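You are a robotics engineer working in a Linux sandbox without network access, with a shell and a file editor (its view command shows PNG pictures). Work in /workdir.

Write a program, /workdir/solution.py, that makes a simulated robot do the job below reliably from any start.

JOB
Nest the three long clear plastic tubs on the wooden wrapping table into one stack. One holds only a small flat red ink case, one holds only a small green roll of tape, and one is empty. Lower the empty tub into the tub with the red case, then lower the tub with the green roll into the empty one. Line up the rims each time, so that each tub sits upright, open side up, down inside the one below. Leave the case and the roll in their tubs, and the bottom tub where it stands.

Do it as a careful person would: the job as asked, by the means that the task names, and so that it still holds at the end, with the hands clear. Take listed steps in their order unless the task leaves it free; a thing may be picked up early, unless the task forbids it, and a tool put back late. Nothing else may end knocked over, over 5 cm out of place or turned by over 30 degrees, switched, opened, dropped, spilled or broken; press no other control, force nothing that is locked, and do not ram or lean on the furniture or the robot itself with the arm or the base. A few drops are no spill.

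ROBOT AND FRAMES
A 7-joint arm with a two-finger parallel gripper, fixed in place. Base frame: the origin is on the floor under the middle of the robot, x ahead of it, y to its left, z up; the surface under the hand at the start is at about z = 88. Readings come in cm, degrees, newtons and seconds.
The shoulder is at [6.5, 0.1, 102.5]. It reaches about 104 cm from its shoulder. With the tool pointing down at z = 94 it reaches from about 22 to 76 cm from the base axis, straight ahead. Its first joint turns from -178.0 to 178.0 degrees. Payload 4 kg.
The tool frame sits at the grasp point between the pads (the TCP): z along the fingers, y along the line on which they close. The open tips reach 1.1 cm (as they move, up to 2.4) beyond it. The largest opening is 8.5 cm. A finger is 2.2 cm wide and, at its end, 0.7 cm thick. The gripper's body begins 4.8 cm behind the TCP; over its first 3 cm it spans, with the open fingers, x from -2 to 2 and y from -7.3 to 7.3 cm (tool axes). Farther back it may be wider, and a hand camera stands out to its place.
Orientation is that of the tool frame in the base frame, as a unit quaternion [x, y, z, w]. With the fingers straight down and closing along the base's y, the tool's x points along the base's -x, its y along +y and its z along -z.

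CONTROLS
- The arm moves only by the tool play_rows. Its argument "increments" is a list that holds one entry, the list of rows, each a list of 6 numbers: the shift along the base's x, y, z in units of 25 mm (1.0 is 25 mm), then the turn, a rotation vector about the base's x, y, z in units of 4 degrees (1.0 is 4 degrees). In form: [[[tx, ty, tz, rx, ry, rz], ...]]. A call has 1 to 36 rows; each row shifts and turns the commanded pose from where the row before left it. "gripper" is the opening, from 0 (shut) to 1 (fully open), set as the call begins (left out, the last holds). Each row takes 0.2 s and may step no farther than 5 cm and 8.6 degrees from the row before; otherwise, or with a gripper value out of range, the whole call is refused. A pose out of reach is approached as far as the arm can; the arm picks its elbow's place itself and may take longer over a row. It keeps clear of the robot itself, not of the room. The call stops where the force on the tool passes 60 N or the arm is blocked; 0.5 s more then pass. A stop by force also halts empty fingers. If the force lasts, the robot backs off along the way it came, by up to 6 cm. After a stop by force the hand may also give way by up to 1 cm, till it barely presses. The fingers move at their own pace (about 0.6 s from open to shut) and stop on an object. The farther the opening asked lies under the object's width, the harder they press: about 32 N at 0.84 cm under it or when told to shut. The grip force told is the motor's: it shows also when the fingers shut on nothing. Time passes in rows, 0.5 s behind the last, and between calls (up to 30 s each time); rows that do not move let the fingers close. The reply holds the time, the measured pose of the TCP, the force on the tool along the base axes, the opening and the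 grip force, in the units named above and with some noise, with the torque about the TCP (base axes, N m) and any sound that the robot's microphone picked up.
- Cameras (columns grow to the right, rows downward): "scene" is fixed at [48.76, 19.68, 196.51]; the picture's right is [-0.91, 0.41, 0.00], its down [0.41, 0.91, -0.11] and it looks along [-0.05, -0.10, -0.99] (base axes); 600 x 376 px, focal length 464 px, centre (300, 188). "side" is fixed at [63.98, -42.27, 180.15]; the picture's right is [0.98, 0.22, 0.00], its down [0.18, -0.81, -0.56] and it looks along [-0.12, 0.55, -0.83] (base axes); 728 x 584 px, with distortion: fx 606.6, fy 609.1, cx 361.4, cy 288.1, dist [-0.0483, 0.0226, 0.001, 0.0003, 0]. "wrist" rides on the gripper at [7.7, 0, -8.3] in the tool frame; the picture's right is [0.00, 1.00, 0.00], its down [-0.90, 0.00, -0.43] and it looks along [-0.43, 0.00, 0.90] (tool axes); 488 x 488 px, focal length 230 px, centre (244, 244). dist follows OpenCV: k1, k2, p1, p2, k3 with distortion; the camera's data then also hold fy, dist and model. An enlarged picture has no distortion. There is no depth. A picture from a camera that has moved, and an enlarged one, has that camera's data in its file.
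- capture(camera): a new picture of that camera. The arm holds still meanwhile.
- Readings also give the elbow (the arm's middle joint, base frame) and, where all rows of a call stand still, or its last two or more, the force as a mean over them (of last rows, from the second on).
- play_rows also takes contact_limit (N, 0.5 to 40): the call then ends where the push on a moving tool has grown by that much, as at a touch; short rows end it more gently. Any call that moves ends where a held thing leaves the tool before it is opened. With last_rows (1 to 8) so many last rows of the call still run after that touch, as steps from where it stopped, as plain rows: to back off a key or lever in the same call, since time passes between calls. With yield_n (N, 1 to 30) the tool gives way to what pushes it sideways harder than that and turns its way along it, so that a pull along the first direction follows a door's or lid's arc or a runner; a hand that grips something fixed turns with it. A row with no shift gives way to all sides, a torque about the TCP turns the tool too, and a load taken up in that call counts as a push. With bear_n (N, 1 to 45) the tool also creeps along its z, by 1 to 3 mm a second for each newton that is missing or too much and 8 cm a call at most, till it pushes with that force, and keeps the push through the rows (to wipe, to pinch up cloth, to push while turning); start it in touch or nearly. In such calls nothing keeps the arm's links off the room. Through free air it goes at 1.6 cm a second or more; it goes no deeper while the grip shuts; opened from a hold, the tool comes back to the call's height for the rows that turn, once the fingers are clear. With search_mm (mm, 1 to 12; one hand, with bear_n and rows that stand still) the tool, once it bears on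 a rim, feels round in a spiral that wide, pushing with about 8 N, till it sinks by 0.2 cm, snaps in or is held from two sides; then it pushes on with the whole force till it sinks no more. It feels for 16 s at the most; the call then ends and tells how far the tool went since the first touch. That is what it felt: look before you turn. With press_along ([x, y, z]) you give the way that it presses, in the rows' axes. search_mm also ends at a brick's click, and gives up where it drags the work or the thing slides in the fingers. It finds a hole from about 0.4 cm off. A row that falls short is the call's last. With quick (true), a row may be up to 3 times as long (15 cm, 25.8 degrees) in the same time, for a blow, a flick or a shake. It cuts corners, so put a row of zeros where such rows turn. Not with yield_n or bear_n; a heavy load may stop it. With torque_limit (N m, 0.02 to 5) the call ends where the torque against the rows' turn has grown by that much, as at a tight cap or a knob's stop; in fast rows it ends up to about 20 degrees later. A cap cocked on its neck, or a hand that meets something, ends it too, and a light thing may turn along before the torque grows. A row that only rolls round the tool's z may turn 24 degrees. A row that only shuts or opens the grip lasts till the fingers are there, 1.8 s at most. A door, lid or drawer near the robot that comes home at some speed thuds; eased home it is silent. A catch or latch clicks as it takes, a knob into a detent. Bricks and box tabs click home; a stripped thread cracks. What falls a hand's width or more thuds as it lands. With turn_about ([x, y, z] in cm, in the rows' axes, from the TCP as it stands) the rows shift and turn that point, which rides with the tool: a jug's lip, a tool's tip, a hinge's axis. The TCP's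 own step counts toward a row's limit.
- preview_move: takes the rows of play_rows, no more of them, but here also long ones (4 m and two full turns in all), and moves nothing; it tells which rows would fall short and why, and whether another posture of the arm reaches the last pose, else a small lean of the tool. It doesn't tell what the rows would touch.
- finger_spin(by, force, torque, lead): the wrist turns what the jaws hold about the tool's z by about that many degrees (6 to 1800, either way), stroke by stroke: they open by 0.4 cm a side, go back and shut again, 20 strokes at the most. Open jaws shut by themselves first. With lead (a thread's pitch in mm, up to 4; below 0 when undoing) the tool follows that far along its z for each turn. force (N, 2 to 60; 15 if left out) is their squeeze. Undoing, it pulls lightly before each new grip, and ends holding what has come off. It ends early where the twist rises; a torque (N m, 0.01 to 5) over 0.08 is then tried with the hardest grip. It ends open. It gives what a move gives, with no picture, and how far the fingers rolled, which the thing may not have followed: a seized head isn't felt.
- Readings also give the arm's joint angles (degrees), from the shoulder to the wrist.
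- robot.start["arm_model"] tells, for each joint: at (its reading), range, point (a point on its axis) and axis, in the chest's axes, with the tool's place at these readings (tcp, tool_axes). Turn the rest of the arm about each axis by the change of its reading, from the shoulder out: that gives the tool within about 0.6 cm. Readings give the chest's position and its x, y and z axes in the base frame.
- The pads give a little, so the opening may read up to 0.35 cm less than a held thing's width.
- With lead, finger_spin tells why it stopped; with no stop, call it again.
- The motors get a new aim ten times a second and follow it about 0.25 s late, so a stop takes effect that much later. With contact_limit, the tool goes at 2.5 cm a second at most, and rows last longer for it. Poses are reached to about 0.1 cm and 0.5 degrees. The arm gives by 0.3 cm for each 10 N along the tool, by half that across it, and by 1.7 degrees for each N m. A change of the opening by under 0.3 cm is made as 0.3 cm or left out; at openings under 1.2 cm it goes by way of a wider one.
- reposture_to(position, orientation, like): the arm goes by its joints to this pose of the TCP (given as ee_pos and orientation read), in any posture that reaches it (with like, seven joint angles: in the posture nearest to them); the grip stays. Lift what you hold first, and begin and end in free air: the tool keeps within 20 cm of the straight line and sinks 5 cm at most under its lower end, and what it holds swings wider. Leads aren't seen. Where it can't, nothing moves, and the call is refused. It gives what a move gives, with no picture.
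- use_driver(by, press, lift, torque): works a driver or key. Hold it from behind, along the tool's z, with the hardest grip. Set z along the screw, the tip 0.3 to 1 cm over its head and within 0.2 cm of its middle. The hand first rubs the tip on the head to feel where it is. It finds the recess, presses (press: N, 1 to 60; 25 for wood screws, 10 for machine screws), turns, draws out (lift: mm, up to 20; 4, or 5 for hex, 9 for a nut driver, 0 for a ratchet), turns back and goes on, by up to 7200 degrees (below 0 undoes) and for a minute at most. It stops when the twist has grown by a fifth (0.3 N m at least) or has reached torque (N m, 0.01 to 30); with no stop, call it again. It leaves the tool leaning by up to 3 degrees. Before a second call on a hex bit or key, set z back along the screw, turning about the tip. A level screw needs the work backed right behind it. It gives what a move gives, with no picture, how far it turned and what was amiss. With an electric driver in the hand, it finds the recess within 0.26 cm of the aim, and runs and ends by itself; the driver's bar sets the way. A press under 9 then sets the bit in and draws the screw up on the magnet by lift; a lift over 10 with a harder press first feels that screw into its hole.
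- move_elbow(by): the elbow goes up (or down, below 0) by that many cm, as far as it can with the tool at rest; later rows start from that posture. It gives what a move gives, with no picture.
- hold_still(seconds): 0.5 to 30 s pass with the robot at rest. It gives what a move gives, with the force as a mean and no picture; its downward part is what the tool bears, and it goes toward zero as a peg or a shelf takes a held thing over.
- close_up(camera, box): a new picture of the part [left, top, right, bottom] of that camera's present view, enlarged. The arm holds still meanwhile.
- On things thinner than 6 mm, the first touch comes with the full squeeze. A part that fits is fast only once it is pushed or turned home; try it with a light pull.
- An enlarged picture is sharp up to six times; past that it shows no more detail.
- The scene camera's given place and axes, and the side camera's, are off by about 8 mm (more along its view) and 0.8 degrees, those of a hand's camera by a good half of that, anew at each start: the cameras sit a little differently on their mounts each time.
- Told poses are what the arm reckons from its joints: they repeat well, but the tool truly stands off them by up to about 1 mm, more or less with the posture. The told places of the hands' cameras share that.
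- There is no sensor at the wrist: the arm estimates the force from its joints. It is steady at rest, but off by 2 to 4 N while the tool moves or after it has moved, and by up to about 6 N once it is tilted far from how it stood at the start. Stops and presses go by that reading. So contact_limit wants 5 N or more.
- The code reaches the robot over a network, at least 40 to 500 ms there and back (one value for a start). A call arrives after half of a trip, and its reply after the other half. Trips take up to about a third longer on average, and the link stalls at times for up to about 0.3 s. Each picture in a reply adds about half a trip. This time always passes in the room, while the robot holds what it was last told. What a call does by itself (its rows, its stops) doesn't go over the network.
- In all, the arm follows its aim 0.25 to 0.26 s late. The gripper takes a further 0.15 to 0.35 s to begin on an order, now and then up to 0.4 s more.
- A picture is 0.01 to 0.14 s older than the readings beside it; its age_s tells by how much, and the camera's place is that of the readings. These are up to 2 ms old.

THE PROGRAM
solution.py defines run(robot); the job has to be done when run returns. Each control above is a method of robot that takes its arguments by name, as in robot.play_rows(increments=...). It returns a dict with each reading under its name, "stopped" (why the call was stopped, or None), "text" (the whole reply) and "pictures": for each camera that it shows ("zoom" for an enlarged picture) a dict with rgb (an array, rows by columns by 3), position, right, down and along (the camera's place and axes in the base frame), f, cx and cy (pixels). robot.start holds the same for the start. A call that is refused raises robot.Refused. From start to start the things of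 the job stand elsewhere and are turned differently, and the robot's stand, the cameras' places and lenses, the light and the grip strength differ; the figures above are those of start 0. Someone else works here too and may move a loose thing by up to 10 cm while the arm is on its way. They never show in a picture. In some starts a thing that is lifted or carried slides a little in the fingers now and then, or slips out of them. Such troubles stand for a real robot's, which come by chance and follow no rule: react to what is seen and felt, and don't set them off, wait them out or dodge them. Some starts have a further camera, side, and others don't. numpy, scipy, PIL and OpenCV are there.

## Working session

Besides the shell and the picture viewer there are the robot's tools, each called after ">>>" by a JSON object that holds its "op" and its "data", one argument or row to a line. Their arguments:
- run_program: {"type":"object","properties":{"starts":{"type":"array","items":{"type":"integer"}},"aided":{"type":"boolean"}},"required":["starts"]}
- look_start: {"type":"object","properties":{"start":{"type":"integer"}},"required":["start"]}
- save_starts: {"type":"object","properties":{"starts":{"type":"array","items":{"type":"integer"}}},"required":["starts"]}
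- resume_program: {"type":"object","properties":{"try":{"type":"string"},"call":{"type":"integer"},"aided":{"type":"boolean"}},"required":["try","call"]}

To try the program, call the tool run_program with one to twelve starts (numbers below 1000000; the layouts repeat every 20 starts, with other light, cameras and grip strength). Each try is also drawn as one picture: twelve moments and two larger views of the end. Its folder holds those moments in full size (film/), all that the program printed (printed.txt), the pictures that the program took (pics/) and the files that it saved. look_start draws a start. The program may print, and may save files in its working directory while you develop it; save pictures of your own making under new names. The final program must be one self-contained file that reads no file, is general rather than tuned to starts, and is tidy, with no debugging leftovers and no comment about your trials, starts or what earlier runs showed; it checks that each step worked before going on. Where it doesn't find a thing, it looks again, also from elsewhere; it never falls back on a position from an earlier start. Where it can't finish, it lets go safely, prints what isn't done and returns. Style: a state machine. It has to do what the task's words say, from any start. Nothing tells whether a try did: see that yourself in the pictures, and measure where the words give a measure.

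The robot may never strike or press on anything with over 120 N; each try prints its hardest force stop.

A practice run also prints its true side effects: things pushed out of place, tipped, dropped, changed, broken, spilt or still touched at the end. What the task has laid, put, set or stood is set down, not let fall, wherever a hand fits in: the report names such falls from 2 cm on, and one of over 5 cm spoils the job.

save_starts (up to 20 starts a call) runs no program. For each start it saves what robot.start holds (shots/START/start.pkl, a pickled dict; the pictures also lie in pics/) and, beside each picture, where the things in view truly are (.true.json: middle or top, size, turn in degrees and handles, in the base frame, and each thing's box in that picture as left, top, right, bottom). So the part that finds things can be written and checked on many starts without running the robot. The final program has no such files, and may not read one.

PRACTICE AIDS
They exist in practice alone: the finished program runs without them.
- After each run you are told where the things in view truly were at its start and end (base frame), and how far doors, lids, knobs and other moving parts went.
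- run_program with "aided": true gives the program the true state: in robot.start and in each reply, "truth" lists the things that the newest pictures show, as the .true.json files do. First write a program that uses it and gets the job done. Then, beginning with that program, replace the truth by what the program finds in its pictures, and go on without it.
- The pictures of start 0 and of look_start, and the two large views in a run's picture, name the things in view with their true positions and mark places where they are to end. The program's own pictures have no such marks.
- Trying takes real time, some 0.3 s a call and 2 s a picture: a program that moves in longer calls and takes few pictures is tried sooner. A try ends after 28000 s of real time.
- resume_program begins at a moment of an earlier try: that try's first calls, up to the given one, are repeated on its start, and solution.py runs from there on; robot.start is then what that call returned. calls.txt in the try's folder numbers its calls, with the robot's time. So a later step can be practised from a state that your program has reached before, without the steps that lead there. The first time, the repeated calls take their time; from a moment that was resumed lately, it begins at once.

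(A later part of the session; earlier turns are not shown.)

```bash
cd /workdir && cat dev/build.sh && wc -l src/*.py && cat src/a_geometry.py src/b_vision.py
```

```text
#!/bin/bash
cd /workdir; cat src/[a-d]_*.py > src/final.py
if [ "$1" = final ]; then cp src/final.py solution.py; else cat src/final.py dev/trace.py > solution.py; fi
python3 -m py_compile solution.py && rm -rf __pycache__ && wc -l solution.py
  118 src/a_geometry.py
  364 src/b_vision.py
  140 src/c_motion.py
  372 src/d_job.py
  994 src/final.py
 1988 total
"""Nest three clear tubs: the empty one into the one with the red case, then the one with
the green roll into the empty one.

Each tub is found by fitting its edges in the pictures, pinched at the middle of a long wall,
measured again in the hand, and lowered into the stack by touch.

Lengths are in cm and angles in degrees. A pose is a 4 x 4 matrix in the base frame. A tub's
own frame lies in the middle of its rim, with x along the tub and z up.
"""

import itertools
import math
from collections import Counter, namedtuple

import cv2
import numpy as np
from scipy.spatial.transform import Rotation

# ------------------------------------------------------------------------------ geometry

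HALF_L, HALF_W, HEIGHT, WALL, TAPER = 16.0, 8.5, 13.0, 0.5, 1.2
NEST = WALL * HEIGHT / TAPER    # how far a nested tub's rim stands over the one below
TABLE_Z = 88.0
RIM_Z = TABLE_Z + HEIGHT
CORNERS = np.array([[sx * (HALF_L - inset), sy * (HALF_W - inset), z]
                    for inset, z in ((0, 0), (TAPER, -HEIGHT)) for sx in (1, -1) for sy in (1, -1)])

X, Y, UP = np.eye(3)
DOWN = np.diag([1.0, -1.0, -1.0])   # the tool pointing down, its camera ahead of it


def turn(axis, degrees):
    return cv2.Rodrigues(np.asarray(axis, float) * math.radians(degrees))[0]


def rotvec(rotation):
    return np.degrees(Rotation.from_matrix(rotation).as_rotvec())


def frame(rotation=np.eye(3), position=(0, 0, 0)):
    pose = np.eye(4)
    pose[:3, :3], pose[:3, 3] = rotation, position
    return pose


def inverse(pose):
    return frame(pose[:3, :3].T, -pose[:3, :3].T @ pose[:3, 3])


def apply(pose, points):
    return points @ pose[:3, :3].T + pose[:3, 3]


def raised(pose, height):
    return frame(pose[:3, :3], pose[:3, 3] + height * UP)


def upright(x, y, z, yaw):
    return frame(turn(UP, yaw), (x, y, z))


def wrap(angle):
    return (angle + 180) % 360 - 180


def yaw_of(pose):
    return math.degrees(math.atan2(pose[1, 0], pose[0, 0]))


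def tilt_of(pose):
    return math.degrees(math.acos(min(1.0, pose[2, 2])))


def bearing_of(pose):
    return math.degrees(math.atan2(pose[1, 3], pose[0, 3]))


def twist_of(pose):
    """How far the pose's x axis is turned from pointing away from the robot."""
    return wrap(yaw_of(pose) - bearing_of(pose))


def facing_like(pose, other):
    """The same tub, its frame turned end for end if that brings it nearer to the other."""
    return pose if pose[:3, 0] @ other[:3, 0] > 0 else pose @ frame(turn(UP, 180))


def difference(a, b):
    """The shift and the rotation vector that take pose a to pose b."""
    return b[:3, 3] - a[:3, 3], rotvec(b[:3, :3] @ a[:3, :3].T)


def blend(a, b, share):
    shift, spin = difference(a, b)
    return frame(turn(spin, share) @ a[:3, :3], a[:3, 3] + share * shift)


def distance(a, b):
    """How far apart two poses are, seen from above."""
    return np.linalg.norm(a[:2, 3] - b[:2, 3])


def mismatch(a, b):
    """How far the corners of a tub in two poses lie apart at most, seen from above."""
    return np.linalg.norm((apply(a, CORNERS) - apply(b, CORNERS))[:, :2], axis=1).max()


def underside(tub):
    return apply(tub, CORNERS)[:, 2].min()


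def clearance(points, tub):
    """The least distance from the points to the box that a tub fills down to the table."""
    local = apply(inverse(tub), points)
    beyond = np.c_[np.abs(local[:, :2]) - (HALF_L, HALF_W), local[:, 2]]
    return (np.linalg.norm(np.maximum(beyond, 0), axis=1) + np.minimum(beyond.max(1), 0)).min()


# -------------------------------------------------------------------------------- vision

# An edge that runs round a tub: how far it stands out from the top of the wall, its corner
# radius, its height over the rim, and whether the picture gets milkier (1) or clearer (-1)
# across it, going outward.
Edge = namedtuple("Edge", "grow radius z sign")
RIM = Edge(0.82, 4.69, 0.0, -1)
RIM_INSIDE = Edge(0.2, 4.4, -0.2, 1)
RIB = Edge(0.41, 4.47, -3.05, -1)
RIB_INSIDE = Edge(-0.2, 4.1, -3.35, 1)
FLOOR = Edge(-2.22, 3.06, -12.8, 1)

# How far a fit may leave its first guess: three shifts, three turns.
ON_TABLE = (3, 3, 0.01, 0.01, 0.01, 5)
UNCALIBRATED = (3, 3, 1, 0.7, 0.7, 5)
IN_HAND = (0.3, 0.12, 2, 2.5, 4, 0.5)
LOOSE = (3, 3, 3, 8, 8, 8)

ALL_YAWS = np.arange(0, 180, 3.0)

Matches = namedtuple("Matches", "view body points pixels normals scale shown")


class Outline:
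    """Points along one edge of a tub, with their outward normals."""

    def __init__(self, edge, rise=0.0, spacing=1.0):
        self.edge, self.z = edge, edge.z + rise
        angles = np.radians([0, 30, 60, 90])
        middle = np.array([HALF_L, HALF_W]) + edge.grow - edge.radius
        corner = middle + edge.radius * np.c_[np.cos(angles), np.sin(angles)]
        half = np.vstack([corner, corner[::-1] * (-1, 1)])
        vertices = np.vstack([half, -half])
        points, normals = [], []
        for a, b in zip(vertices, np.roll(vertices, -1, axis=0)):
            length = np.linalg.norm(b - a)
            count = max(1, round(length / spacing))
            for share in (np.arange(count) + 0.5) / count:
                points.append([*(a + share * (b - a)), self.z])
                normals.append([(b[1] - a[1]) / length, (a[0] - b[0]) / length, 0])
        self.points, self.normals = np.array(points), np.array(normals)

    def seen_from(self, eye):
        """The points that show their usual contrast from there: point, normal and sign."""
        above = eye[2] - self.z
        keep = np.full(len(self.points), above > 1)
        if self.edge is FLOOR:
            keep &= ((eye - self.points) * self.normals).sum(1) < 0.03 * above
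        return np.c_[self.points, self.normals, np.full(len(keep), self.edge.sign)][keep]


def stack_outlines(count, spacing=1.0):
    """The edges of so many nested tubs on the table, in the frame of the lowest."""
    return [Outline(FLOOR, 0, spacing)] + [Outline(RIM, i * NEST, spacing) for i in range(count)]


TOP_OUTLINES = [Outline(edge) for edge in (RIM, RIM_INSIDE, RIB, RIB_INSIDE)]


def nudge(change):
    return frame(turn(change[3:], 1), change[:3])


class Mount:
    """How far a camera sits off the pose that is told for it."""

    def __init__(self, error):
        self.spread = error * np.array([1, 1, 1.5, 1, 1, 1])
        self.change = np.zeros(6)
        self.calibrated = False


class Body:
    """A tub or a stack whose pose is being fitted. It turns about the pivot, a point of its own."""

    def __init__(self, outlines, guess, spread, pivot=(0, 0, 0)):
        self.outlines, self.guess = outlines, guess
        self.spread, self.pivot = np.array(spread, float), np.array(pivot, float)
        self.change = np.zeros(6)

    @property
    def pose(self):
        about = frame(position=self.pivot)
        return self.guess @ about @ nudge(self.change) @ inverse(about)


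class View:
    """One picture. Clear plastic shows in it as 'milk': blue gained over the red of the wood."""

    def __init__(self, picture, mount, fingers):
        self.rgb = picture["rgb"].astype(np.float32)
        self.mount, self.focal = mount, picture["f"]
        self.centre = np.array([picture["cx"], picture["cy"]]) - 0.5
        axes = np.column_stack([picture[axis] for axis in ("right", "down", "along")])
        self.told = frame(Rotation.from_matrix(axes).as_matrix(), picture["position"])
        self.milk = cv2.GaussianBlur(self.rgb[..., 2] - 0.5 * self.rgb[..., 0], (0, 0), 0.8)
        self.usable = np.zeros(self.milk.shape, np.float32)
        self.usable[3:-3, 3:-3] = 1
        if fingers:
            low = np.arange(len(self.milk))[:, None] > self.centre[1]
            dark = cv2.dilate(((self.rgb.max(2) < 60) & low).astype(np.uint8), np.ones((9, 9)))
            self.usable[np.maximum.accumulate(dark, axis=0) > 0] = 0

    @property
    def pose(self):
        return self.told @ nudge(self.mount.change)

    def local(self, points):
        return apply(inverse(self.pose), points)

    def pixels(self, points):
        local = self.local(points)
        depth = local[..., 2:]
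        return np.where(depth > 1, self.centre + self.focal * local[..., :2] / np.maximum(depth, 1), -99)


def sample(image, pixels):
    pixels = pixels.astype(np.float32)
    return cv2.remap(image, pixels[..., 0], pixels[..., 1], cv2.INTER_LINEAR)


def score_places(view, outlines, around, reach, yaws, cell=0.4):
    """Slide the outlines over the plane of a pose. Returns the places, with the best score and
    yaw at each."""
    span, pad = int(reach / cell), int(20 / cell)
    steps = np.arange(-span - pad, span + pad + 1) * cell
    x, y = np.meshgrid(steps, steps)
    size = 2 * span + 1
    scores = np.zeros((len(yaws), size, size), np.float32)
    for outline in outlines:
        pixels = view.pixels(apply(around, np.dstack([x, y, np.full_like(x, outline.z)])))
        gy, gx = np.gradient(outline.edge.sign * cv2.GaussianBlur(sample(view.milk, pixels), (0, 0), 0.8))
        slope = np.hypot(gx, gy) + 1e-3
        strength = slope / (slope + 3) * cv2.erode(sample(view.usable, pixels), np.ones((3, 3)))
        responses = {}
        for score, yaw in zip(scores, yaws):
            places = np.rint(outline.points @ turn(UP, yaw).T / cell).astype(int) + pad
            headings = yaw + np.degrees(np.arctan2(outline.normals[:, 1], outline.normals[:, 0]))
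            for (i, j, _), heading in zip(places, np.rint(headings / 6) * 6 % 360):
                if heading not in responses:
                    angle = math.radians(heading)
                    agreement = np.maximum(gx * math.cos(angle) + gy * math.sin(angle), 0) / slope
                    responses[heading] = strength * agreement ** 6
                score += responses[heading][j:j + size, i:i + size]
    places = np.dstack([x, y, np.zeros_like(x)])[pad:-pad, pad:-pad]
    best = scores.max(0) / sum(len(outline.points) for outline in outlines)
    return places, best * (np.linalg.norm(places, axis=2) <= reach), yaws[scores.argmax(0)]


def propose(view, outlines, around, reach, yaws, most=1, least=0.04):
    """The best-scoring poses within reach of a pose, none overlapping, each with its score."""
    places, score, yaw = score_places(view, outlines, around, reach, yaws)
    proposals = []
    while len(proposals) < most and score.max() > least:
        peak = np.unravel_index(score.argmax(), score.shape)
        pose = upright(*places[peak], yaw[peak])
        proposals.append((score[peak], around @ pose))
        offsets = np.abs(apply(inverse(pose), places))
        score[(offsets[..., 0] < HALF_L + 6) & (offsets[..., 1] < HALF_W + 6)] = 0
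    return proposals


def match(view, body, reach):
    """For the points of the body's outlines, the best edge in the picture within reach."""
    pose = body.pose
    eye = apply(inverse(pose), view.pose[:3, 3])
    table = np.vstack([outline.seen_from(eye) for outline in body.outlines])
    if len(table):
        table = table[sample(view.usable, view.pixels(apply(pose, table[None, :, :3])))[0] > 0.99]
    points, outward, sign = table[:, :3], table[:, 3:6], table[:, 6:]
    pixels = view.pixels(apply(pose, points))
    scale = view.focal / view.local(apply(pose, points))[:, 2]
    if not len(points):
        return Matches(view, body, points, pixels, pixels, scale, 0)

    along = view.pixels(apply(pose, points + 0.05 * np.cross(UP, outward))) - pixels
    along /= np.linalg.norm(along, axis=1, keepdims=True) + 1e-9
    normals = np.c_[along[:, 1], -along[:, 0]]
    beyond = view.pixels(apply(pose, points + 0.05 * outward)) - pixels
    normals *= np.sign((beyond * normals).sum(1, keepdims=True))

    ticks = np.arange(-13, 14)
    step = np.maximum(reach * scale / 12, 0.25)[:, None]
    line = pixels[:, None] + (ticks * step)[..., None] * normals[:, None]
    rise = sign * sum(side * sample(view.milk, line + (side * np.maximum(step, 1) * normals + slide * along)[:, None])
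                      for side in (1, -1) for slide in (-2, 0, 2)) / 3
    before, top, after = rise[:, :-2], rise[:, 1:-1], rise[:, 2:]
    peaks = (top >= before) & (top > after) & (top > 2.5)
    merit = peaks * np.sqrt(np.abs(top)) * (1 - 0.6 * (ticks[1:-1] / 12) ** 2)
    offsets = step * (ticks[1:-1] + (after - before) / np.maximum(4 * top - 2 * before - 2 * after, 1e-6))
    found = pixels + np.take_along_axis(offsets, merit.argmax(1)[:, None], 1) * normals
    keep = peaks.any(1)
    return Matches(view, body, points[keep], found[keep], normals[keep], scale[keep], len(points))


def misses(matches):
    """How far the model lies off each matched edge, in pixels, and how far it may."""
    model = matches.view.pixels(apply(matches.body.pose, matches.points))
    return ((model - matches.pixels) * matches.normals).sum(1), np.maximum(0.1 * matches.scale, 1)


def adjust(all_matches, unknowns, softness):
    """One robust Gauss-Newton step for the given bodies and mounts. Returns the uncertainty
    that is left, one row for each."""
    slots = {unknown: slice(6 * i, 6 * i + 6) for i, unknown in enumerate(unknowns)}
    prior = np.concatenate([unknown.spread for unknown in unknowns]) ** -2.0
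    normal = np.diag(prior)
    pull = prior * np.concatenate([unknown.change for unknown in unknowns])
    for matches in all_matches:
        view, body = matches.view, matches.body
        local = view.local(apply(body.pose, matches.points))
        inward = -(matches.normals * local[:, :2]).sum(1) / local[:, 2]
        slope = np.c_[matches.normals, inward] * view.focal / local[:, 2:]
        jacobian = np.zeros((len(local), len(prior)))
        if view.mount in slots:
            jacobian[:, slots[view.mount]] = -np.c_[slope, np.radians(np.cross(local, slope))]
        slope = slope @ view.pose[:3, :3].T @ body.pose[:3, :3]
        jacobian[:, slots[body]] = np.c_[slope, np.radians(np.cross(matches.points - body.pivot, slope))]
        miss, noise = misses(matches)
        weight = (2 * noise) ** -2.0 / (1 + (miss / (noise * softness)) ** 2)
        normal += jacobian.T @ (weight[:, None] * jacobian)
        pull += jacobian.T @ (weight * miss)
    covariance = np.linalg.inv(normal)
    for unknown in unknowns:
        unknown.change = unknown.change - covariance[slots[unknown]] @ pull
    return np.sqrt(np.diag(covariance)).reshape(-1, 6)


def support(all_matches):
    """How many of the model's points lie on an edge, and which share of those in view that is."""
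    hits = sum(int((np.abs(miss) < noise).sum()) for miss, noise in map(misses, all_matches))
    return hits, hits / max(1, sum(matches.shown for matches in all_matches))


Fit = namedtuple("Fit", "pose hits share doubt matches")


def fit(views, body, reaches=(0.9, 0.6, 0.4, 0.3)):
    """Pull a body onto the edges in the views."""
    for reach in reaches:
        all_matches = [match(view, body, reach) for view in views]
        adjust(all_matches, [body], 4 * reach)
        doubt = adjust(all_matches, [body], 4 * reach)[0]
    return Fit(body.pose, *support(all_matches), doubt, all_matches)


def locate(views, count, guess, reach=12, spread=ON_TABLE, share=0.6):
    """The fit of a stack of so many tubs that stands near the guess, or None."""
    coarse, fine = stack_outlines(count, 2.0), stack_outlines(count)
    fits = [fit(views, Body(fine, pose, spread)) for view in views
            for _, pose in propose(view, coarse, guess, reach, np.arange(-24, 25, 2.0))]
    sound = [f for f in fits if f.hits >= 30 and f.share >= share and f.doubt[:2].max() < 0.3]
    return max(sound, key=lambda f: f.hits, default=None)


def locate_held(views, tool, grip):
    """The fit of the tub in the hand, which may have slid down and swung in the fingers, or None."""
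    fits = []
    for slide, pitch in itertools.product(np.arange(0, 4, 0.8), (0, -5, 5)):
        body = Body(TOP_OUTLINES, tool @ inverse(grip), IN_HAND, pivot=grip[:3, 3])
        body.change[:] = 0, -np.sign(grip[1, 3]) * slide * TAPER / HEIGHT, -slide, 0, pitch, 0
        result = fit(views, body, (0.6, 0.4, 0.3))
        fits.append((result.hits - 0.5 * ((body.change / body.spread) ** 2).sum(), result))
    best = max(fits, key=lambda entry: entry[0])[1]
    return best if best.hits >= 30 and max(best.share, support(best.matches[:1])[1]) >= 0.35 else None


def contents(view, tub, cell=0.2):
    """What a tub on the table holds: 'red', 'green' or 'empty'; None if the view doesn't tell."""
    x, y = np.meshgrid(np.arange(-13, 13, cell), np.arange(-6, 6, cell))
    pixels = view.pixels(apply(tub, np.dstack([x, y, np.full_like(x, 1.5 - HEIGHT)])))
    shown = sample(view.usable, pixels) > 0.99
    if shown.mean() < 0.5:
        return None
    hue, saturation, value = cv2.cvtColor(sample(view.rgb, pixels) / 255, cv2.COLOR_RGB2HSV)[shown].T
    hue = wrap(hue - np.median(hue))
    red = ((-50 < hue) & (hue < -13) & (saturation > 0.3) & (value > 0.2)).sum() * cell ** 2
    green = ((30 < hue) & (hue < 130) & (saturation > 0.2) & (value > 0.15)).sum() * cell ** 2
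    if max(red, green) > 3:
        return "red" if red > green else "green"
    return "empty" if shown.mean() > 0.85 else None


def tool_pose(reading):
    return frame(Rotation.from_quat(reading["orientation"]).as_matrix(), reading["ee_pos"])


class Eyes:
    """The robot's cameras. All pictures are taken as close-ups, which have no distortion."""

    def __init__(self, robot):
        self.robot = robot
        self.first = {name: View(picture, Mount(0.45 if name == "wrist" else 0.8), False)
                      for name, picture in robot.start["pictures"].items()}
        self.mounts = {name: view.mount for name, view in self.first.items()}
        self.camera_in_tool = inverse(tool_pose(robot.start)) @ self.first["wrist"].told

    def take(self, name, points=None):
        """A view of the given points, or of all that the camera sees; None if they are out of it."""
        size = np.array(self.first[name].milk.shape[::-1], float)
        low, high = np.zeros(2), size
        if points is not None:
            pixels = self.first[name].pixels(points)
            margin = 0.08 * np.ptp(pixels, axis=0).max() + 4
            low, high = np.maximum(pixels.min(0) - margin, 0), np.minimum(pixels.max(0) + margin, size)
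        if (high - low).min() < 20:
            return None
        reply = self.robot.close_up(camera=name, box=[*low.tolist(), *high.tolist()])
        return View(reply["pictures"]["zoom"], self.mounts[name], name == "wrist")

    def wrist(self):
        return self.take("wrist")

    def fixed(self, tubs=(), calibrated=False):
        """Views from the cameras that don't move, enlarged round the given tubs."""
        points = np.vstack([apply(tub, CORNERS) for tub in tubs]) if len(tubs) else None
        views = [self.take(name, points) for name, mount in self.mounts.items()
                 if name != "wrist" and (mount.calibrated or not calibrated)]
        return [view for view in views if view]

    def calibrate(self, views, tubs):
        """Fit the tubs and the cameras' mounts together. Returns the tubs' poses, or None if the
        views don't agree."""
        mounts = list(self.mounts.values())
        bodies = {role: Body(stack_outlines(1), pose, ON_TABLE) for role, pose in tubs.items()}
        sightings = []
        for view, body in itertools.product(views, bodies.values()):
            alone = locate([view], 1, body.guess, 5, UNCALIBRATED)
            if alone and alone.hits >= 60:
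                sightings.append(alone.matches[0]._replace(body=body))
        for softness in (30, 10, 3, 1.5):
            adjust(sightings, [*bodies.values(), *mounts], softness)
        for reach in (0.4, 0.3, 0.3):
            sightings = [match(s.view, s.body, reach) for s in sightings]
            adjust(sightings, [*bodies.values(), *mounts], 1.2)

        agreeing = [s for s in sightings if support([s])[1] >= 0.55]
        by_wrist = Counter(s.body for s in agreeing if s.view.mount is self.mounts["wrist"])
        if len(agreeing) < 0.8 * len(sightings) or by_wrist[bodies["red"]] < 3:
            for mount in mounts:
                mount.change = np.zeros(6)
            return None
        for sighting in agreeing:
            sighting.view.mount.calibrated = True
        return {role: body.pose for role, body in bodies.items()}

    def viewpoints(self, tub, twist, lowest, distance_off):
        """Tool poses from which the wrist camera looks into a tub, the best first."""
        wrist, ranked = self.first["wrist"], []
        for lean, extra in itertools.product(range(0, 51, 10), (0, -20, 20)):
            rotation = turn(UP, bearing_of(tub)) @ turn(Y, -lean) @ turn(UP, twist + extra) @ DOWN
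            camera = frame(rotation) @ self.camera_in_tool
            position = tub[:3, 3] - distance_off * camera[:3, :3] @ (0, -0.24, 0.97) - camera[:3, 3]
            radius = np.linalg.norm(position[:2])
            position[:2] *= np.clip(radius, *LOOK_RADII) / radius
            position[2] = max(position[2], lowest)
            tool = frame(rotation, position)
            local = apply(inverse(tool @ self.camera_in_tool) @ tub, TOP_OUTLINES[0].points)
            column, row = (wrist.focal * local[:, :2] / np.maximum(local[:, 2:], 1) / wrist.centre).T
            shown = ((np.abs(column) < 1) & (row > -1) & (row < 0.2)).mean()
            ranked.append((lean / 100 + abs(extra) / 100 - shown, tool))
        return [tool for _, tool in sorted(ranked, key=lambda entry: entry[0])]
```

```bash
cd /workdir && cat src/c_motion.py src/d_job.py
```

```text
# -------------------------------------------------------------------------------- motion

LOOK_RADII = (38, 56)   # the hand stays this far from the base while it only looks
GRIP_DEPTH = 2.0        # the grasp point under the rim; deeper, a fingertip would meet the rim below
CARRY_GAP = 6.0         # the held tub's floor over the stack while it is carried
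AIM_GAP = 1.5           # ... while it is lined up
ENTRY_GAP = -2.5        # ... once it has entered
OPEN, ASTRIDE, EASED, SHUT = 1.0, 0.45, 0.3, 0.0

# Points on the outside of the hand, in the tool frame, with the fingers astride a wall.
HAND = np.array([(sx * x, sy * y, z) for sx in (1, -1) for sy in (1, -1)
                 for x, y, z in ((1.1, 2.5, 2.4), (1.1, 2.5, 0), (2, 3.5, -2), (2, 5, -4.8), (2, 7, -7.8))]
                + [(x, sy * y, z) for sy in (1, 0, -1) for x, y, z in ((10, 2.5, -6.5), (-9, 4.5, -13))])

# One way to carry a tub: which ends of source and stack point ahead, which long wall is held,
# how far the fingers point along it, and how far the tub leans outward at the top of the lift.
Way = namedtuple("Way", "source_flip stack_flip side pitch lean")


def grip_of(way):
    """The tool in the tub's frame as it pinches the middle of a long wall."""
    slant = math.degrees(math.atan2(TAPER, HEIGHT))
    across = HALF_W - WALL / 2 - GRIP_DEPTH * TAPER / HEIGHT
    return frame(turn(X, -way.side * slant) @ turn(Y, -way.pitch) @ DOWN, (0, way.side * across, -GRIP_DEPTH))


def flipped(pose, flip):
    """A tub's frame with x pointing away from the robot, then turned by flip."""
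    return pose @ frame(turn(UP, flip + 180 * (abs(twist_of(pose)) > 90)))


def ranked_ways(source, mouth, others):
    """The ways to carry a tub to the stack's mouth that keep the hand off the others, best first."""
    ranked = []
    for way in itertools.product((0, 180), (0, 180), (1, -1), (30, 20, 10, 0), (0, 8, 16)):
        way = Way(*way)
        start, end = flipped(source, way.source_flip), flipped(mouth, way.stack_flip)
        twists = abs(twist_of(start)), abs(twist_of(end))
        spin = abs(wrap(yaw_of(end) - yaw_of(start)))
        room = min(clearance(apply(start @ grip_of(way), HAND), other) for other in others)
        if room > 0.3 and spin < 165 and max(twists) < 150:
            cost = spin / 30 + sum(twists) / 60 - way.pitch / 10 + way.lean / 2 + 2 * max(0, 3 - room)
            ranked.append((cost, way))
    return [way for _, way in sorted(ranked)]


def over(mouth, gap):
    """The pose of a tub that is lined up with the stack, its floor so far over the mouth."""
    return raised(mouth, HEIGHT + gap)


def lifted(source, mouth, lean):
    """The pose of a tub that is lifted from its place to the height for carrying."""
    axis = turn(UP, bearing_of(source)) @ Y
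    pose = frame(turn(axis, -lean) @ turn(UP, yaw_of(source)), source[:3, 3])
    return raised(pose, mouth[2, 3] + CARRY_GAP - underside(pose))


def glide(start, end):
    """Poses along the straight way between two poses."""
    shift, spin = difference(start, end)
    count = int(max(np.linalg.norm(shift) / 8, np.linalg.norm(spin) / 25)) + 1
    return [blend(start, end, (i + 1) / count) for i in range(count)]


def arc(start, end, lowest):
    """Tool poses that rise to a safe height and swing round the base, without winding up the wrist."""
    start = raised(start, max(0, lowest - start[2, 3]))
    polar = [np.array([np.linalg.norm(p[:2, 3]), bearing_of(p), twist_of(p), p[2, 3]]) for p in (start, end)]
    unturned = [frame(turn(UP, -yaw_of(p)) @ p[:3, :3]) for p in (start, end)]
    poses = [start]
    for share in (0.25, 0.5, 0.75, 1):
        radius, bearing, twist, z = polar[0] + share * (polar[1] - polar[0])
        place = upright(*(turn(UP, bearing) @ (radius, 0, z)), bearing + twist)
        poses.append(place @ blend(*unturned, share))
    return poses


class Arm:
    """The arm and its gripper."""

    def __init__(self, robot):
        self.robot, self.reading = robot, robot.start

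    @property
    def pose(self):
        return tool_pose(self.reading)

    @property
    def pinches_wall(self):
        return 0.2 < self.reading["grip_width"] < 1.0

    def rows(self, poses, step, angle):
        rows = []
        for a, b in zip([self.pose, *poses], poses):
            shift, spin = difference(a, b)
            count = int(max(np.linalg.norm(shift) / step, np.linalg.norm(spin) / angle)) + 1
            rows += [(np.r_[shift / 2.5, spin / 4] / count).tolist()] * count
        return rows

    def can_follow(self, poses):
        try:
            return "would fall short" not in self.robot.preview_move(increments=[self.rows(poses, 100, 100)])
        except self.robot.Refused:
            return False

    def move(self, poses, step=3.0, angle=7.0, **options):
        """Follow the poses. True if the last one is reached with no stop."""
        rows = self.rows(poses, step, angle)
        for first in range(0, len(rows), 36):
            self.reading = self.robot.play_rows(increments=[rows[first:first + 36]], **options)
            if self.reading["stopped"] or "out of reach" in self.reading["text"]:
                break
        shift, spin = difference(self.pose, poses[-1])
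        return not self.reading["stopped"] and np.linalg.norm(shift) < 0.7 and np.linalg.norm(spin) < 2.5

    def carry(self, poses):
        return self.move(poses, step=2.0, angle=5.0)

    def feel(self, poses, force):
        """Follow the poses slowly, ending at a touch."""
        return self.move(poses, step=0.5, angle=2.0, contact_limit=force)

    def set_fingers(self, opening):
        self.reading = self.robot.play_rows(increments=[[[0.0] * 6]], gripper=opening)

    def unwind(self, lowest):
        """Rise, and take a posture with the elbow up and the wrist in the middle of its range."""
        self.move([raised(self.pose, max(0, lowest - self.pose[2, 3]))])
        bearing = bearing_of(self.pose)
        rotation = turn(UP, bearing) @ turn(Y, -10) @ DOWN
        try:
            self.reading = self.robot.reposture_to(
                position=(turn(UP, bearing) @ (50, 0, lowest)).tolist(),
                orientation=Rotation.from_matrix(rotation).as_quat().tolist(),
                like=[bearing, 10, 0, 70, 0, 90, 0])
        except self.robot.Refused:
            self.move(arc(self.pose, frame(rotation, turn(UP, bearing) @ (50, 0, lowest)), lowest))


# ------------------------------------------------------------------------- state machine

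class Job:
    """Each state is a method that does one step, checks it and returns the next state."""

    def __init__(self, robot):
        self.robot, self.arm, self.eyes = robot, Arm(robot), Eyes(robot)
        self.tubs = {}                      # where each tub stands, by what it holds
        self.todo = ["empty", "green"]      # the tubs that have yet to be nested, in order
        self.tries = Counter()              # how often each step was begun for the present tub
        self.failed_ways = set()
        self.way = None
        self.grip = None                    # the tool in the frame of the held tub, if one is held
        self.trouble = "it took too many steps"

    def run(self):
        state = self.prepare
        for _ in range(200):
            try:
                state = state()
            except self.robot.Refused as refusal:
                state = self.fail(f"the robot refused a call ({refusal})")
            if state is None:
                break
        self.finish()

    # What is known

    @property
    def count(self):
        """How many tubs the stack has."""
        return 3 - len(self.todo)

    @property
    def source(self):
        return flipped(self.tubs[self.todo[0]], self.way.source_flip if self.way else 0)

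    @property
    def mouth(self):
        """The rim of the stack's top tub."""
        base = flipped(self.tubs["red"], self.way.stack_flip if self.way else 0)
        return raised(base, (self.count - 1) * NEST)

    @property
    def held(self):
        return self.arm.pose @ inverse(self.grip)

    @property
    def slide(self):
        """How far the held tub has slid down in the fingers."""
        return self.grip[2, 3] + GRIP_DEPTH

    @property
    def safe_z(self):
        """The height at which the empty hand clears all tubs."""
        return RIM_Z + (self.count - 1) * NEST + 12

    # Helpers

    def worn_out(self, step, limit):
        self.tries[step] += 1
        return self.tries[step] > limit

    def fail(self, trouble):
        self.trouble = trouble

    def look_at(self, tub, twist=0, distance_off=24):
        """Bring the wrist camera over a tub and return its view."""
        lowest = max(self.safe_z, tub[2, 3] + distance_off - 12)
        for tool in self.eyes.viewpoints(tub, twist, lowest, distance_off):
            route = arc(self.arm.pose, tool, self.safe_z)
            if self.arm.can_follow(route):
                self.arm.move(route)
                break
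        else:
            self.arm.unwind(lowest)
        return self.eyes.wrist()

    def hints(self, views, around, reach):
        """The places in the views where a single tub seems to stand, the likeliest first."""
        proposals = [proposal for view in views
                     for proposal in propose(view, stack_outlines(1, 2.0), around, reach, ALL_YAWS, 4, 0.3)]
        return [pose for _, pose in sorted(proposals, key=lambda proposal: -proposal[0])]

    def measure_held(self):
        """Look how the tub lies in the hand. Returns the views, or None if it isn't seen there."""
        views = [self.eyes.wrist(), *self.eyes.fixed([self.held], calibrated=True)]
        found = locate_held(views, self.arm.pose, grip_of(self.way))
        if not found:
            return None
        self.grip = inverse(found.pose) @ self.arm.pose
        return views

    def measure_stack(self, views):
        """Look where the stack stands now. True if it is seen."""
        guess = self.tubs["red"]
        found = locate(views[:1], self.count, guess) or locate(views, self.count, guess, share=0.45)
        if found:
            self.tubs["red"] = found.pose
        return bool(found)

    def let_go(self):
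        """Ease the fingers off the wall and draw them out upward."""
        self.grip = None
        self.arm.set_fingers(EASED)
        self.arm.move([raised(self.arm.pose, 8)], step=1.5)
        self.arm.set_fingers(OPEN)

    # States

    def prepare(self):
        self.arm.set_fingers(OPEN)
        self.arm.unwind(self.safe_z + 7)
        return self.survey

    def survey(self):
        """Find the three tubs and tell them apart by what they hold."""
        self.tubs = {}
        for bearing, twist in ((None, 0), (0, 0), (35, 30), (70, 0), (-35, -30), (20, -60), (50, 60)):
            if bearing is not None:
                self.look_at(upright(*(turn(UP, bearing) @ (55, 0, RIM_Z)), 0), twist, 34)
            visited = []
            for hint in self.hints([*self.eyes.fixed(), self.eyes.wrist()], upright(25, 0, RIM_Z, 0), 75):
                if any(distance(hint, pose) < 12 for pose in [*visited, *self.tubs.values()]):
                    continue
                visited.append(hint)
                view = self.look_at(hint, twist)
                found = locate([view], 1, hint, spread=UNCALIBRATED, share=0.7)
                role = contents(view, found.pose) if found and found.hits >= 70 else None
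                if role:
                    self.tubs[role] = upright(*found.pose[:2, 3], RIM_Z, yaw_of(found.pose))
                if len(self.tubs) == 3:
                    return self.calibrate
        return self.fail("the three tubs weren't found")

    def calibrate(self):
        """Look at the bottom tub from three sides, to learn how the cameras sit."""
        if self.worn_out("calibrate", 4):
            return self.fail("the cameras' views don't agree")
        views = []
        for twist in (-70, 0, 70):
            views.append(self.look_at(self.tubs["red"], twist))
            if twist:
                views += self.eyes.fixed(list(self.tubs.values()))
        tubs = self.eyes.calibrate(views, self.tubs)
        if not tubs:
            return self.survey
        self.tubs = tubs
        return self.find_source

    def find_source(self):
        """Look where the next tub stands now."""
        role = self.todo[0]
        if self.worn_out("find", 10):
            return self.fail(f"the {role} tub couldn't be picked up and set in")
        self.way = None
        found = locate([self.look_at(self.source)], 1, self.source)
        if not found:
            return self.search
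        self.tubs[role] = found.pose
        return self.plan

    def search(self):
        """The next tub isn't where it was: look for it all round, from several sides."""
        role = self.todo[0]
        others = [self.tubs[other] for other in ("red", *self.todo[1:])]
        last = upright(*self.tubs[role][:2, 3], RIM_Z, 0)
        for twist in (0, -60, 60):
            views = [self.look_at(last, twist, 34), *self.eyes.fixed()]
            for hint in self.hints(views, last, 45):
                if all(distance(hint, other) > 12 for other in others):
                    view = self.look_at(hint)
                    found = locate([view], 1, hint, share=0.7)
                    if found and contents(view, found.pose) in (role, "empty"):
                        self.tubs[role] = found.pose
                        return self.plan
        return self.fail(f"the {role} tub wasn't found standing on the table")

    def plan(self):
        """Choose a grip with which the arm can go the whole way."""
        others = [self.mouth, *(self.tubs[other] for other in self.todo[1:])]
        for _ in range(2):
            for self.way in ranked_ways(self.tubs[self.todo[0]], self.mouth, others):
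                if self.way in self.failed_ways:
                    continue
                grip, source, mouth = grip_of(self.way), self.source, self.mouth
                top = lifted(source, mouth, self.way.lean)
                tub_poses = [source, raised(source, 4), top, raised(top, 1.5),
                             *glide(top, over(mouth, CARRY_GAP + 2)), raised(mouth, NEST)]
                route = arc(self.arm.pose, self.ready_pose(), self.safe_z) + [tub @ grip for tub in tub_poses]
                if self.arm.can_follow(route):
                    return self.approach
            self.failed_ways.clear()
            self.arm.unwind(self.safe_z + 5)
        return self.fail(f"the arm can't carry the {self.todo[0]} tub from where it stands")

    def ready_pose(self):
        tool = self.source @ grip_of(self.way)
        return raised(tool, max(12, self.safe_z - tool[2, 3]))

    def approach(self):
        """Come down astride the wall in stages, and see at each that the tub is still there."""
        role, grip = self.todo[0], grip_of(self.way)
        arrived = self.arm.move(arc(self.arm.pose, self.ready_pose(), self.safe_z), gripper=ASTRIDE)
        for next_height, tolerance in ((6.5, 2.5), (0, 1.0), (None, 0.9)):
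            found = locate([self.eyes.wrist()], 1, self.source)
            still_there = found and mismatch(found.pose, self.source) < tolerance
            if found and (next_height is not None or not still_there):
                self.tubs[role] = found.pose
            if still_there and not arrived:
                self.failed_ways.add(self.way)
            if not (still_there and arrived):
                self.arm.move([raised(self.arm.pose, max(0, self.safe_z - self.arm.pose[2, 3]))], step=1.5)
                self.arm.set_fingers(OPEN)
                return self.find_source
            if next_height is not None:
                goal = [raised(self.source @ grip, next_height)]
                arrived = self.arm.move(goal) if next_height else self.arm.feel(goal, 10)
        return self.grasp

    def grasp(self):
        self.arm.set_fingers(SHUT)
        if not self.arm.pinches_wall:
            self.let_go()
            return self.find_source
        self.grip = grip_of(self.way)
        return self.lift

    def lift(self):
        """Lift a little, then to the height for carrying; take a new hold if the tub slides far."""
        for goal, most_slide in ((raised(self.source, 4), 1.3), (lifted(self.source, self.mouth, self.way.lean), 2.2)):
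            arrived = self.arm.carry([goal @ self.grip])
            if not self.arm.pinches_wall:
                return self.lost
            if not arrived:
                self.failed_ways.add(self.way)
                return self.put_back
            if not self.measure_held():
                return self.put_back
            if self.slide > most_slide and not self.worn_out("regrip", 3):
                return self.put_back
        return self.carry

    def carry(self):
        top = raised(self.held, max(0, self.mouth[2, 3] + CARRY_GAP - 1 - underside(self.held)))
        arrived = self.arm.carry([tub @ self.grip for tub in (top, *glide(top, over(self.mouth, CARRY_GAP)))])
        if not self.arm.pinches_wall:
            return self.lost
        if not arrived:
            self.failed_ways.add(self.way)
            return self.put_back
        self.tries["align"] = 0
        return self.align

    def align(self):
        """Measure the held tub and the stack, and line them up just over the mouth."""
        if not self.arm.pinches_wall:
            return self.lost
        views = self.measure_held()
        if not views or self.worn_out("align", 10):
            return self.put_back
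        if not self.measure_stack(views):
            if self.worn_out("stack hidden", 2):
                return self.put_back
            self.arm.carry([over(self.mouth, CARRY_GAP) @ frame(position=(-4, 0, 0)) @ self.grip])
            return self.align
        error = mismatch(self.held, over(self.mouth, 0))
        gap = underside(self.held) - self.mouth[2, 3]
        if error < 0.5 and gap < AIM_GAP + 1:
            return self.enter
        if error > 2.5:
            self.arm.carry([tub @ self.grip for tub in (raised(self.held, max(0, 4 - gap)), over(self.mouth, 4))])
        else:
            self.arm.feel([over(self.mouth, max(gap, AIM_GAP)) @ self.grip, over(self.mouth, AIM_GAP) @ self.grip], 7)
        return self.align

    def enter(self):
        """Lower the tub's floor into the mouth, and see that it went in."""
        gap = min(underside(self.held) - self.mouth[2, 3], AIM_GAP)
        free = self.arm.feel([over(self.mouth, height) @ self.grip for height in (max(gap, 0.5), ENTRY_GAP)], 7)
        if not self.arm.pinches_wall:
            return self.lost
        views = self.measure_held()
        if free and views and self.measure_stack(views) and mismatch(self.held, over(self.mouth, 0)) < 1.3:
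            return self.seat
        return self.withdraw

    def seat(self):
        """Lower the tub till the one below bears it."""
        seat = raised(self.mouth, NEST)
        touched = not self.arm.feel([raised(seat, -1.0) @ self.grip], 7)
        if not self.arm.pinches_wall:
            return self.lost
        if touched and self.held[2, 3] < seat[2, 3] + 0.5:
            return self.release
        if self.measure_held() and self.held[2, 3] < seat[2, 3] + 0.7 and tilt_of(self.held) < 3:
            return self.release
        return self.withdraw

    def withdraw(self):
        """The tub didn't go home: lift it out of the mouth to line it up again."""
        self.arm.carry([raised(self.arm.pose, max(0, self.mouth[2, 3] + 4 - underside(self.held)))])
        return self.put_back if self.worn_out("withdraw", 4) else self.align

    def release(self):
        self.let_go()
        return self.verify

    def verify(self):
        """See that the tub sits upright, down inside the one below."""
        for twist in (0, 50):
            view = self.look_at(raised(self.mouth, NEST), twist)
            stack = locate([view], self.count + 1, self.tubs["red"])
            if not stack:
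                continue
            seat = raised(stack.pose, self.count * NEST)
            top = fit([view], Body(TOP_OUTLINES[:1], seat, LOOSE), (0.5, 0.4, 0.3))
            if top.share > 0.6 and abs(top.pose[2, 3] - seat[2, 3]) < 0.8 and tilt_of(top.pose) < 3:
                self.tubs["red"] = stack.pose
                self.todo.pop(0)
                self.tries.clear()
                self.failed_ways.clear()
                return self.find_source if self.todo else None
        return self.search

    def put_back(self):
        """Set the held tub down where it stood, to take it afresh."""
        if not self.arm.pinches_wall:
            return self.lost
        self.set_down()
        return self.find_stack

    def set_down(self):
        if distance(self.held, self.source) > 3:
            top = raised(self.held, max(0, self.mouth[2, 3] + 4 - underside(self.held)))
            route = [top, *glide(top, lifted(self.source, self.mouth, self.way.lean))]
            self.arm.carry([tub @ self.grip for tub in route])
        if self.arm.pinches_wall:
            self.arm.feel([raised(self.source, height) @ self.grip
                           for height in (np.clip(underside(self.held) - TABLE_Z, 1, 6), -1.5)], 7)
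        self.let_go()

    def find_stack(self):
        """Look where the stack stands now."""
        for twist in (0, 50, -50):
            if self.measure_stack([self.look_at(self.mouth, twist, 28), *self.eyes.fixed([self.mouth])]):
                return self.find_source
        return self.fail("the stack wasn't found again")

    def lost(self):
        """The tub has slipped out of the fingers: look for it under the hand."""
        place = upright(*self.held[:2, 3], RIM_Z, yaw_of(self.held))
        self.let_go()
        self.tubs[self.todo[0]] = place
        return self.verify if distance(place, self.mouth) < 8 else self.find_source

    def finish(self):
        """Leave the hand empty and clear, and tell what isn't done."""
        try:
            if self.grip is not None:
                self.set_down()
            self.arm.move([raised(self.arm.pose, max(0, self.safe_z - self.arm.pose[2, 3]))], gripper=OPEN)
        except self.robot.Refused as refusal:
            print(f"The hand couldn't be cleared: {refusal}")
        if self.todo:
            print(f"Not nested: the {' and the '.join(self.todo)} tub, as {self.trouble}.")
        else:
            print("The three tubs are nested.")


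def run(robot):
    Job(robot).run()
```

```bash
cd /workdir && cat dev/trace.py dev/summ.py; ls runs | tail -20
```

```text
# ---- development wrapper (not part of the final file)
import pickle as _pk, time as _tm
_LOG=open('log.txt','w')
def _log(*a): _LOG.write(' '.join(map(str,a))+'\n'); _LOG.flush()
_TH={}; _N=[0]; _REC=[]
_NM={'felt tote':'empty','scrap tote':'red','lace tote':'green','paper tape roll':'roll'}
class _Proxy:
    def __init__(s,r): s._r=r; s.start=r.start; s.Refused=r.Refused; s._note(r.start); s.st=None
    def _note(s,r):
        for t in r.get('truth',[]):
            if 'centre' in t and t['name'] in _NM: _TH[_NM[t['name']]]=t
    def __getattr__(s,n):
        f=getattr(s._r,n)
        def g(**k):
            _N[0]+=1
            try: r=f(**k)
            except s.Refused as e: _log('  ',_N[0],n,'REFUSED',e); raise
            s._note(r)
            if n=='preview_move':
                if 'would fall short' in r: _log('  ',_N[0],'preview',r['text'][:140])
            elif 'ee_pos' in r:
                _log('  ',_N[0],n[:4],r['time'],r['ee_pos'],'F',r['contact_force'],'w',r['grip_width'],[round(x) for x in r['joint angles']],r['stopped'] or '',[x for x in r['text'].split('\n') if 'reach' in x or 'heard' in x] or '')
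            st={k:(t['centre'],t['yaw'],t['tilt']) for k,t in _TH.items()}
            if st!=s.st: _log('        truth',{k:v for k,v in st.items() if not s.st or s.st.get(k)!=v})
            s.st=st
            return r
        return g
def _err(pose):
    if not _TH: return ''
    k,t=min(((k,t) for k,t in _TH.items() if k!='roll'),key=lambda kt:np.linalg.norm(kt[1]['centre']-apply(pose,-6.5*UP)))
    return f"{k} err {(apply(inverse(pose),np.array(t['centre']))+6.5*UP).round(2)} {(t['yaw']-yaw_of(pose)+90)%180-90:.1f} tilt {tilt_of(pose):.1f}/{t['tilt']}"
def _spy(name):
    f=globals()[name]
    def g(*a,**k):
        r=f(*a,**k)
        if isinstance(r,Fit): _log('     ',name,len(a[0]),r.pose[:3,3].round(1),round(yaw_of(r.pose),1),r.hits,round(r.share,2),[round(support([m])[1],2) for m in r.matches] if len(r.matches)>1 else '',r.matches[0].body.change.round(1) if name=='locate_held' else '',_err(r.pose))
        else: _log('     ',name,r if not isinstance(r,np.ndarray) else r[:3,3].round(1))
        return r
    globals()[name]=g
for _n in ('locate','locate_held','contents'): _spy(_n)
def _state(name):
    f=getattr(Job,name)
    def g(self):
        _log('STATE',name,self.way if name=='approach' else ''); return f(self)
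    setattr(Job,name,g)
for _n in 'prepare survey calibrate find_source search plan approach grasp lift carry align enter seat withdraw release verify put_back find_stack lost finish'.split()+[n for n in ('inspect_mishap',) if hasattr(Job,n)]: _state(_n)
def run(robot):
    t=_tm.process_time(); j=Job(_Proxy(robot)); j.run(); _log('END',j.todo,j.trouble if j.todo else '',{k:m.change.round(2).tolist() for k,m in j.eyes.mounts.items()},'cpu',round(_tm.process_time()-t,1))
import sys,re,glob,ast
import numpy as np
AB={'prepare':'','survey':'Sv','calibrate':'Ca','find_source':'f','search':'SEARCH','plan':'','approach':'a','grasp':'g','lift':'l','carry':'c','align':'A','enter':'e','seat':'s','withdraw':'WD','release':'r','verify':'v','put_back':'PB','find_stack':'FS','lost':'LOST','finish':''}
for d in sorted([x for p in sys.argv[1:] for x in glob.glob(f'/workdir/runs/{p}*')],key=lambda s:(s.split('/')[-1][:3],int(s.split('start')[-1]))):
    try: L=open(d+'/log.txt').read().split('\n')
    except: print(d,'no log'); continue
    seq=[];th={};first={};rel=[];sl=[];last=0;tm=0;worst=0
    for l in L:
        if l.startswith('STATE'):
            n=l.split()[1]; s=AB.get(n,n.upper())
            if n=='approach': w=re.findall(r'=(-?\d+)',l); s+='' if (w[3],w[4])==('30','0') else f'({w[3]},{w[4]})'
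            if n=='enter' and th:
                src='empty' if th['empty'][0][2]>th['green'][0][2] else 'green'
                dd=np.subtract(th[src][0],th['red'][0])[:2]; y=np.radians(th['red'][1]); rel.append(f"{dd@[np.cos(y),np.sin(y)]:.1f},{dd@[-np.sin(y),np.cos(y)]:.1f},{(th[src][1]-th['red'][1]+90)%180-90:.0f}")
            if n in('release','lost'): sl.append(f'{last:.1f}')
            seq.append(s)
        elif l.strip().startswith('truth'):
            u=ast.literal_eval(l.strip()[6:]); th.update(u)
            for k,v in u.items(): first.setdefault(k,v)
        elif 'locate_held' in l and 'None' not in l:
            m=re.findall(r'\[([^\]]*)\]',l); ch=[x for x in m if len(x.split())==6 and ',' not in x]; last=-float(ch[0].split()[2])
        m=re.match(r'\s+\d+ (play|repo) ([\d.]+)',l)
        if m: tm=float(m[2])
    end=[l for l in L if l.startswith('END')]
    ok=''
    if th:
        r=np.array(th['red'][0]); ok=f"dz {th['empty'][0][2]-r[2]:.1f} {th['green'][0][2]-r[2]:.1f} red moved {np.linalg.norm(r-first['red'][0]):.1f}"
    print(d.split('/')[-1],f'{tm:.0f}s',' '.join(x for x in seq if x),'|',' '.join(rel),'| slide',' '.join(sl),'|',ok,end[0].split('{')[0][4:] if end else 'NO END')
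008_start6
008_start7
008_start8
008_start9
009_start6
010_start6
011_start6
012_start6
013_start0
013_start11
013_start12
013_start13
013_start14
013_start15
013_start16
013_start17
013_start18
013_start19
013_start2
013_start5
```

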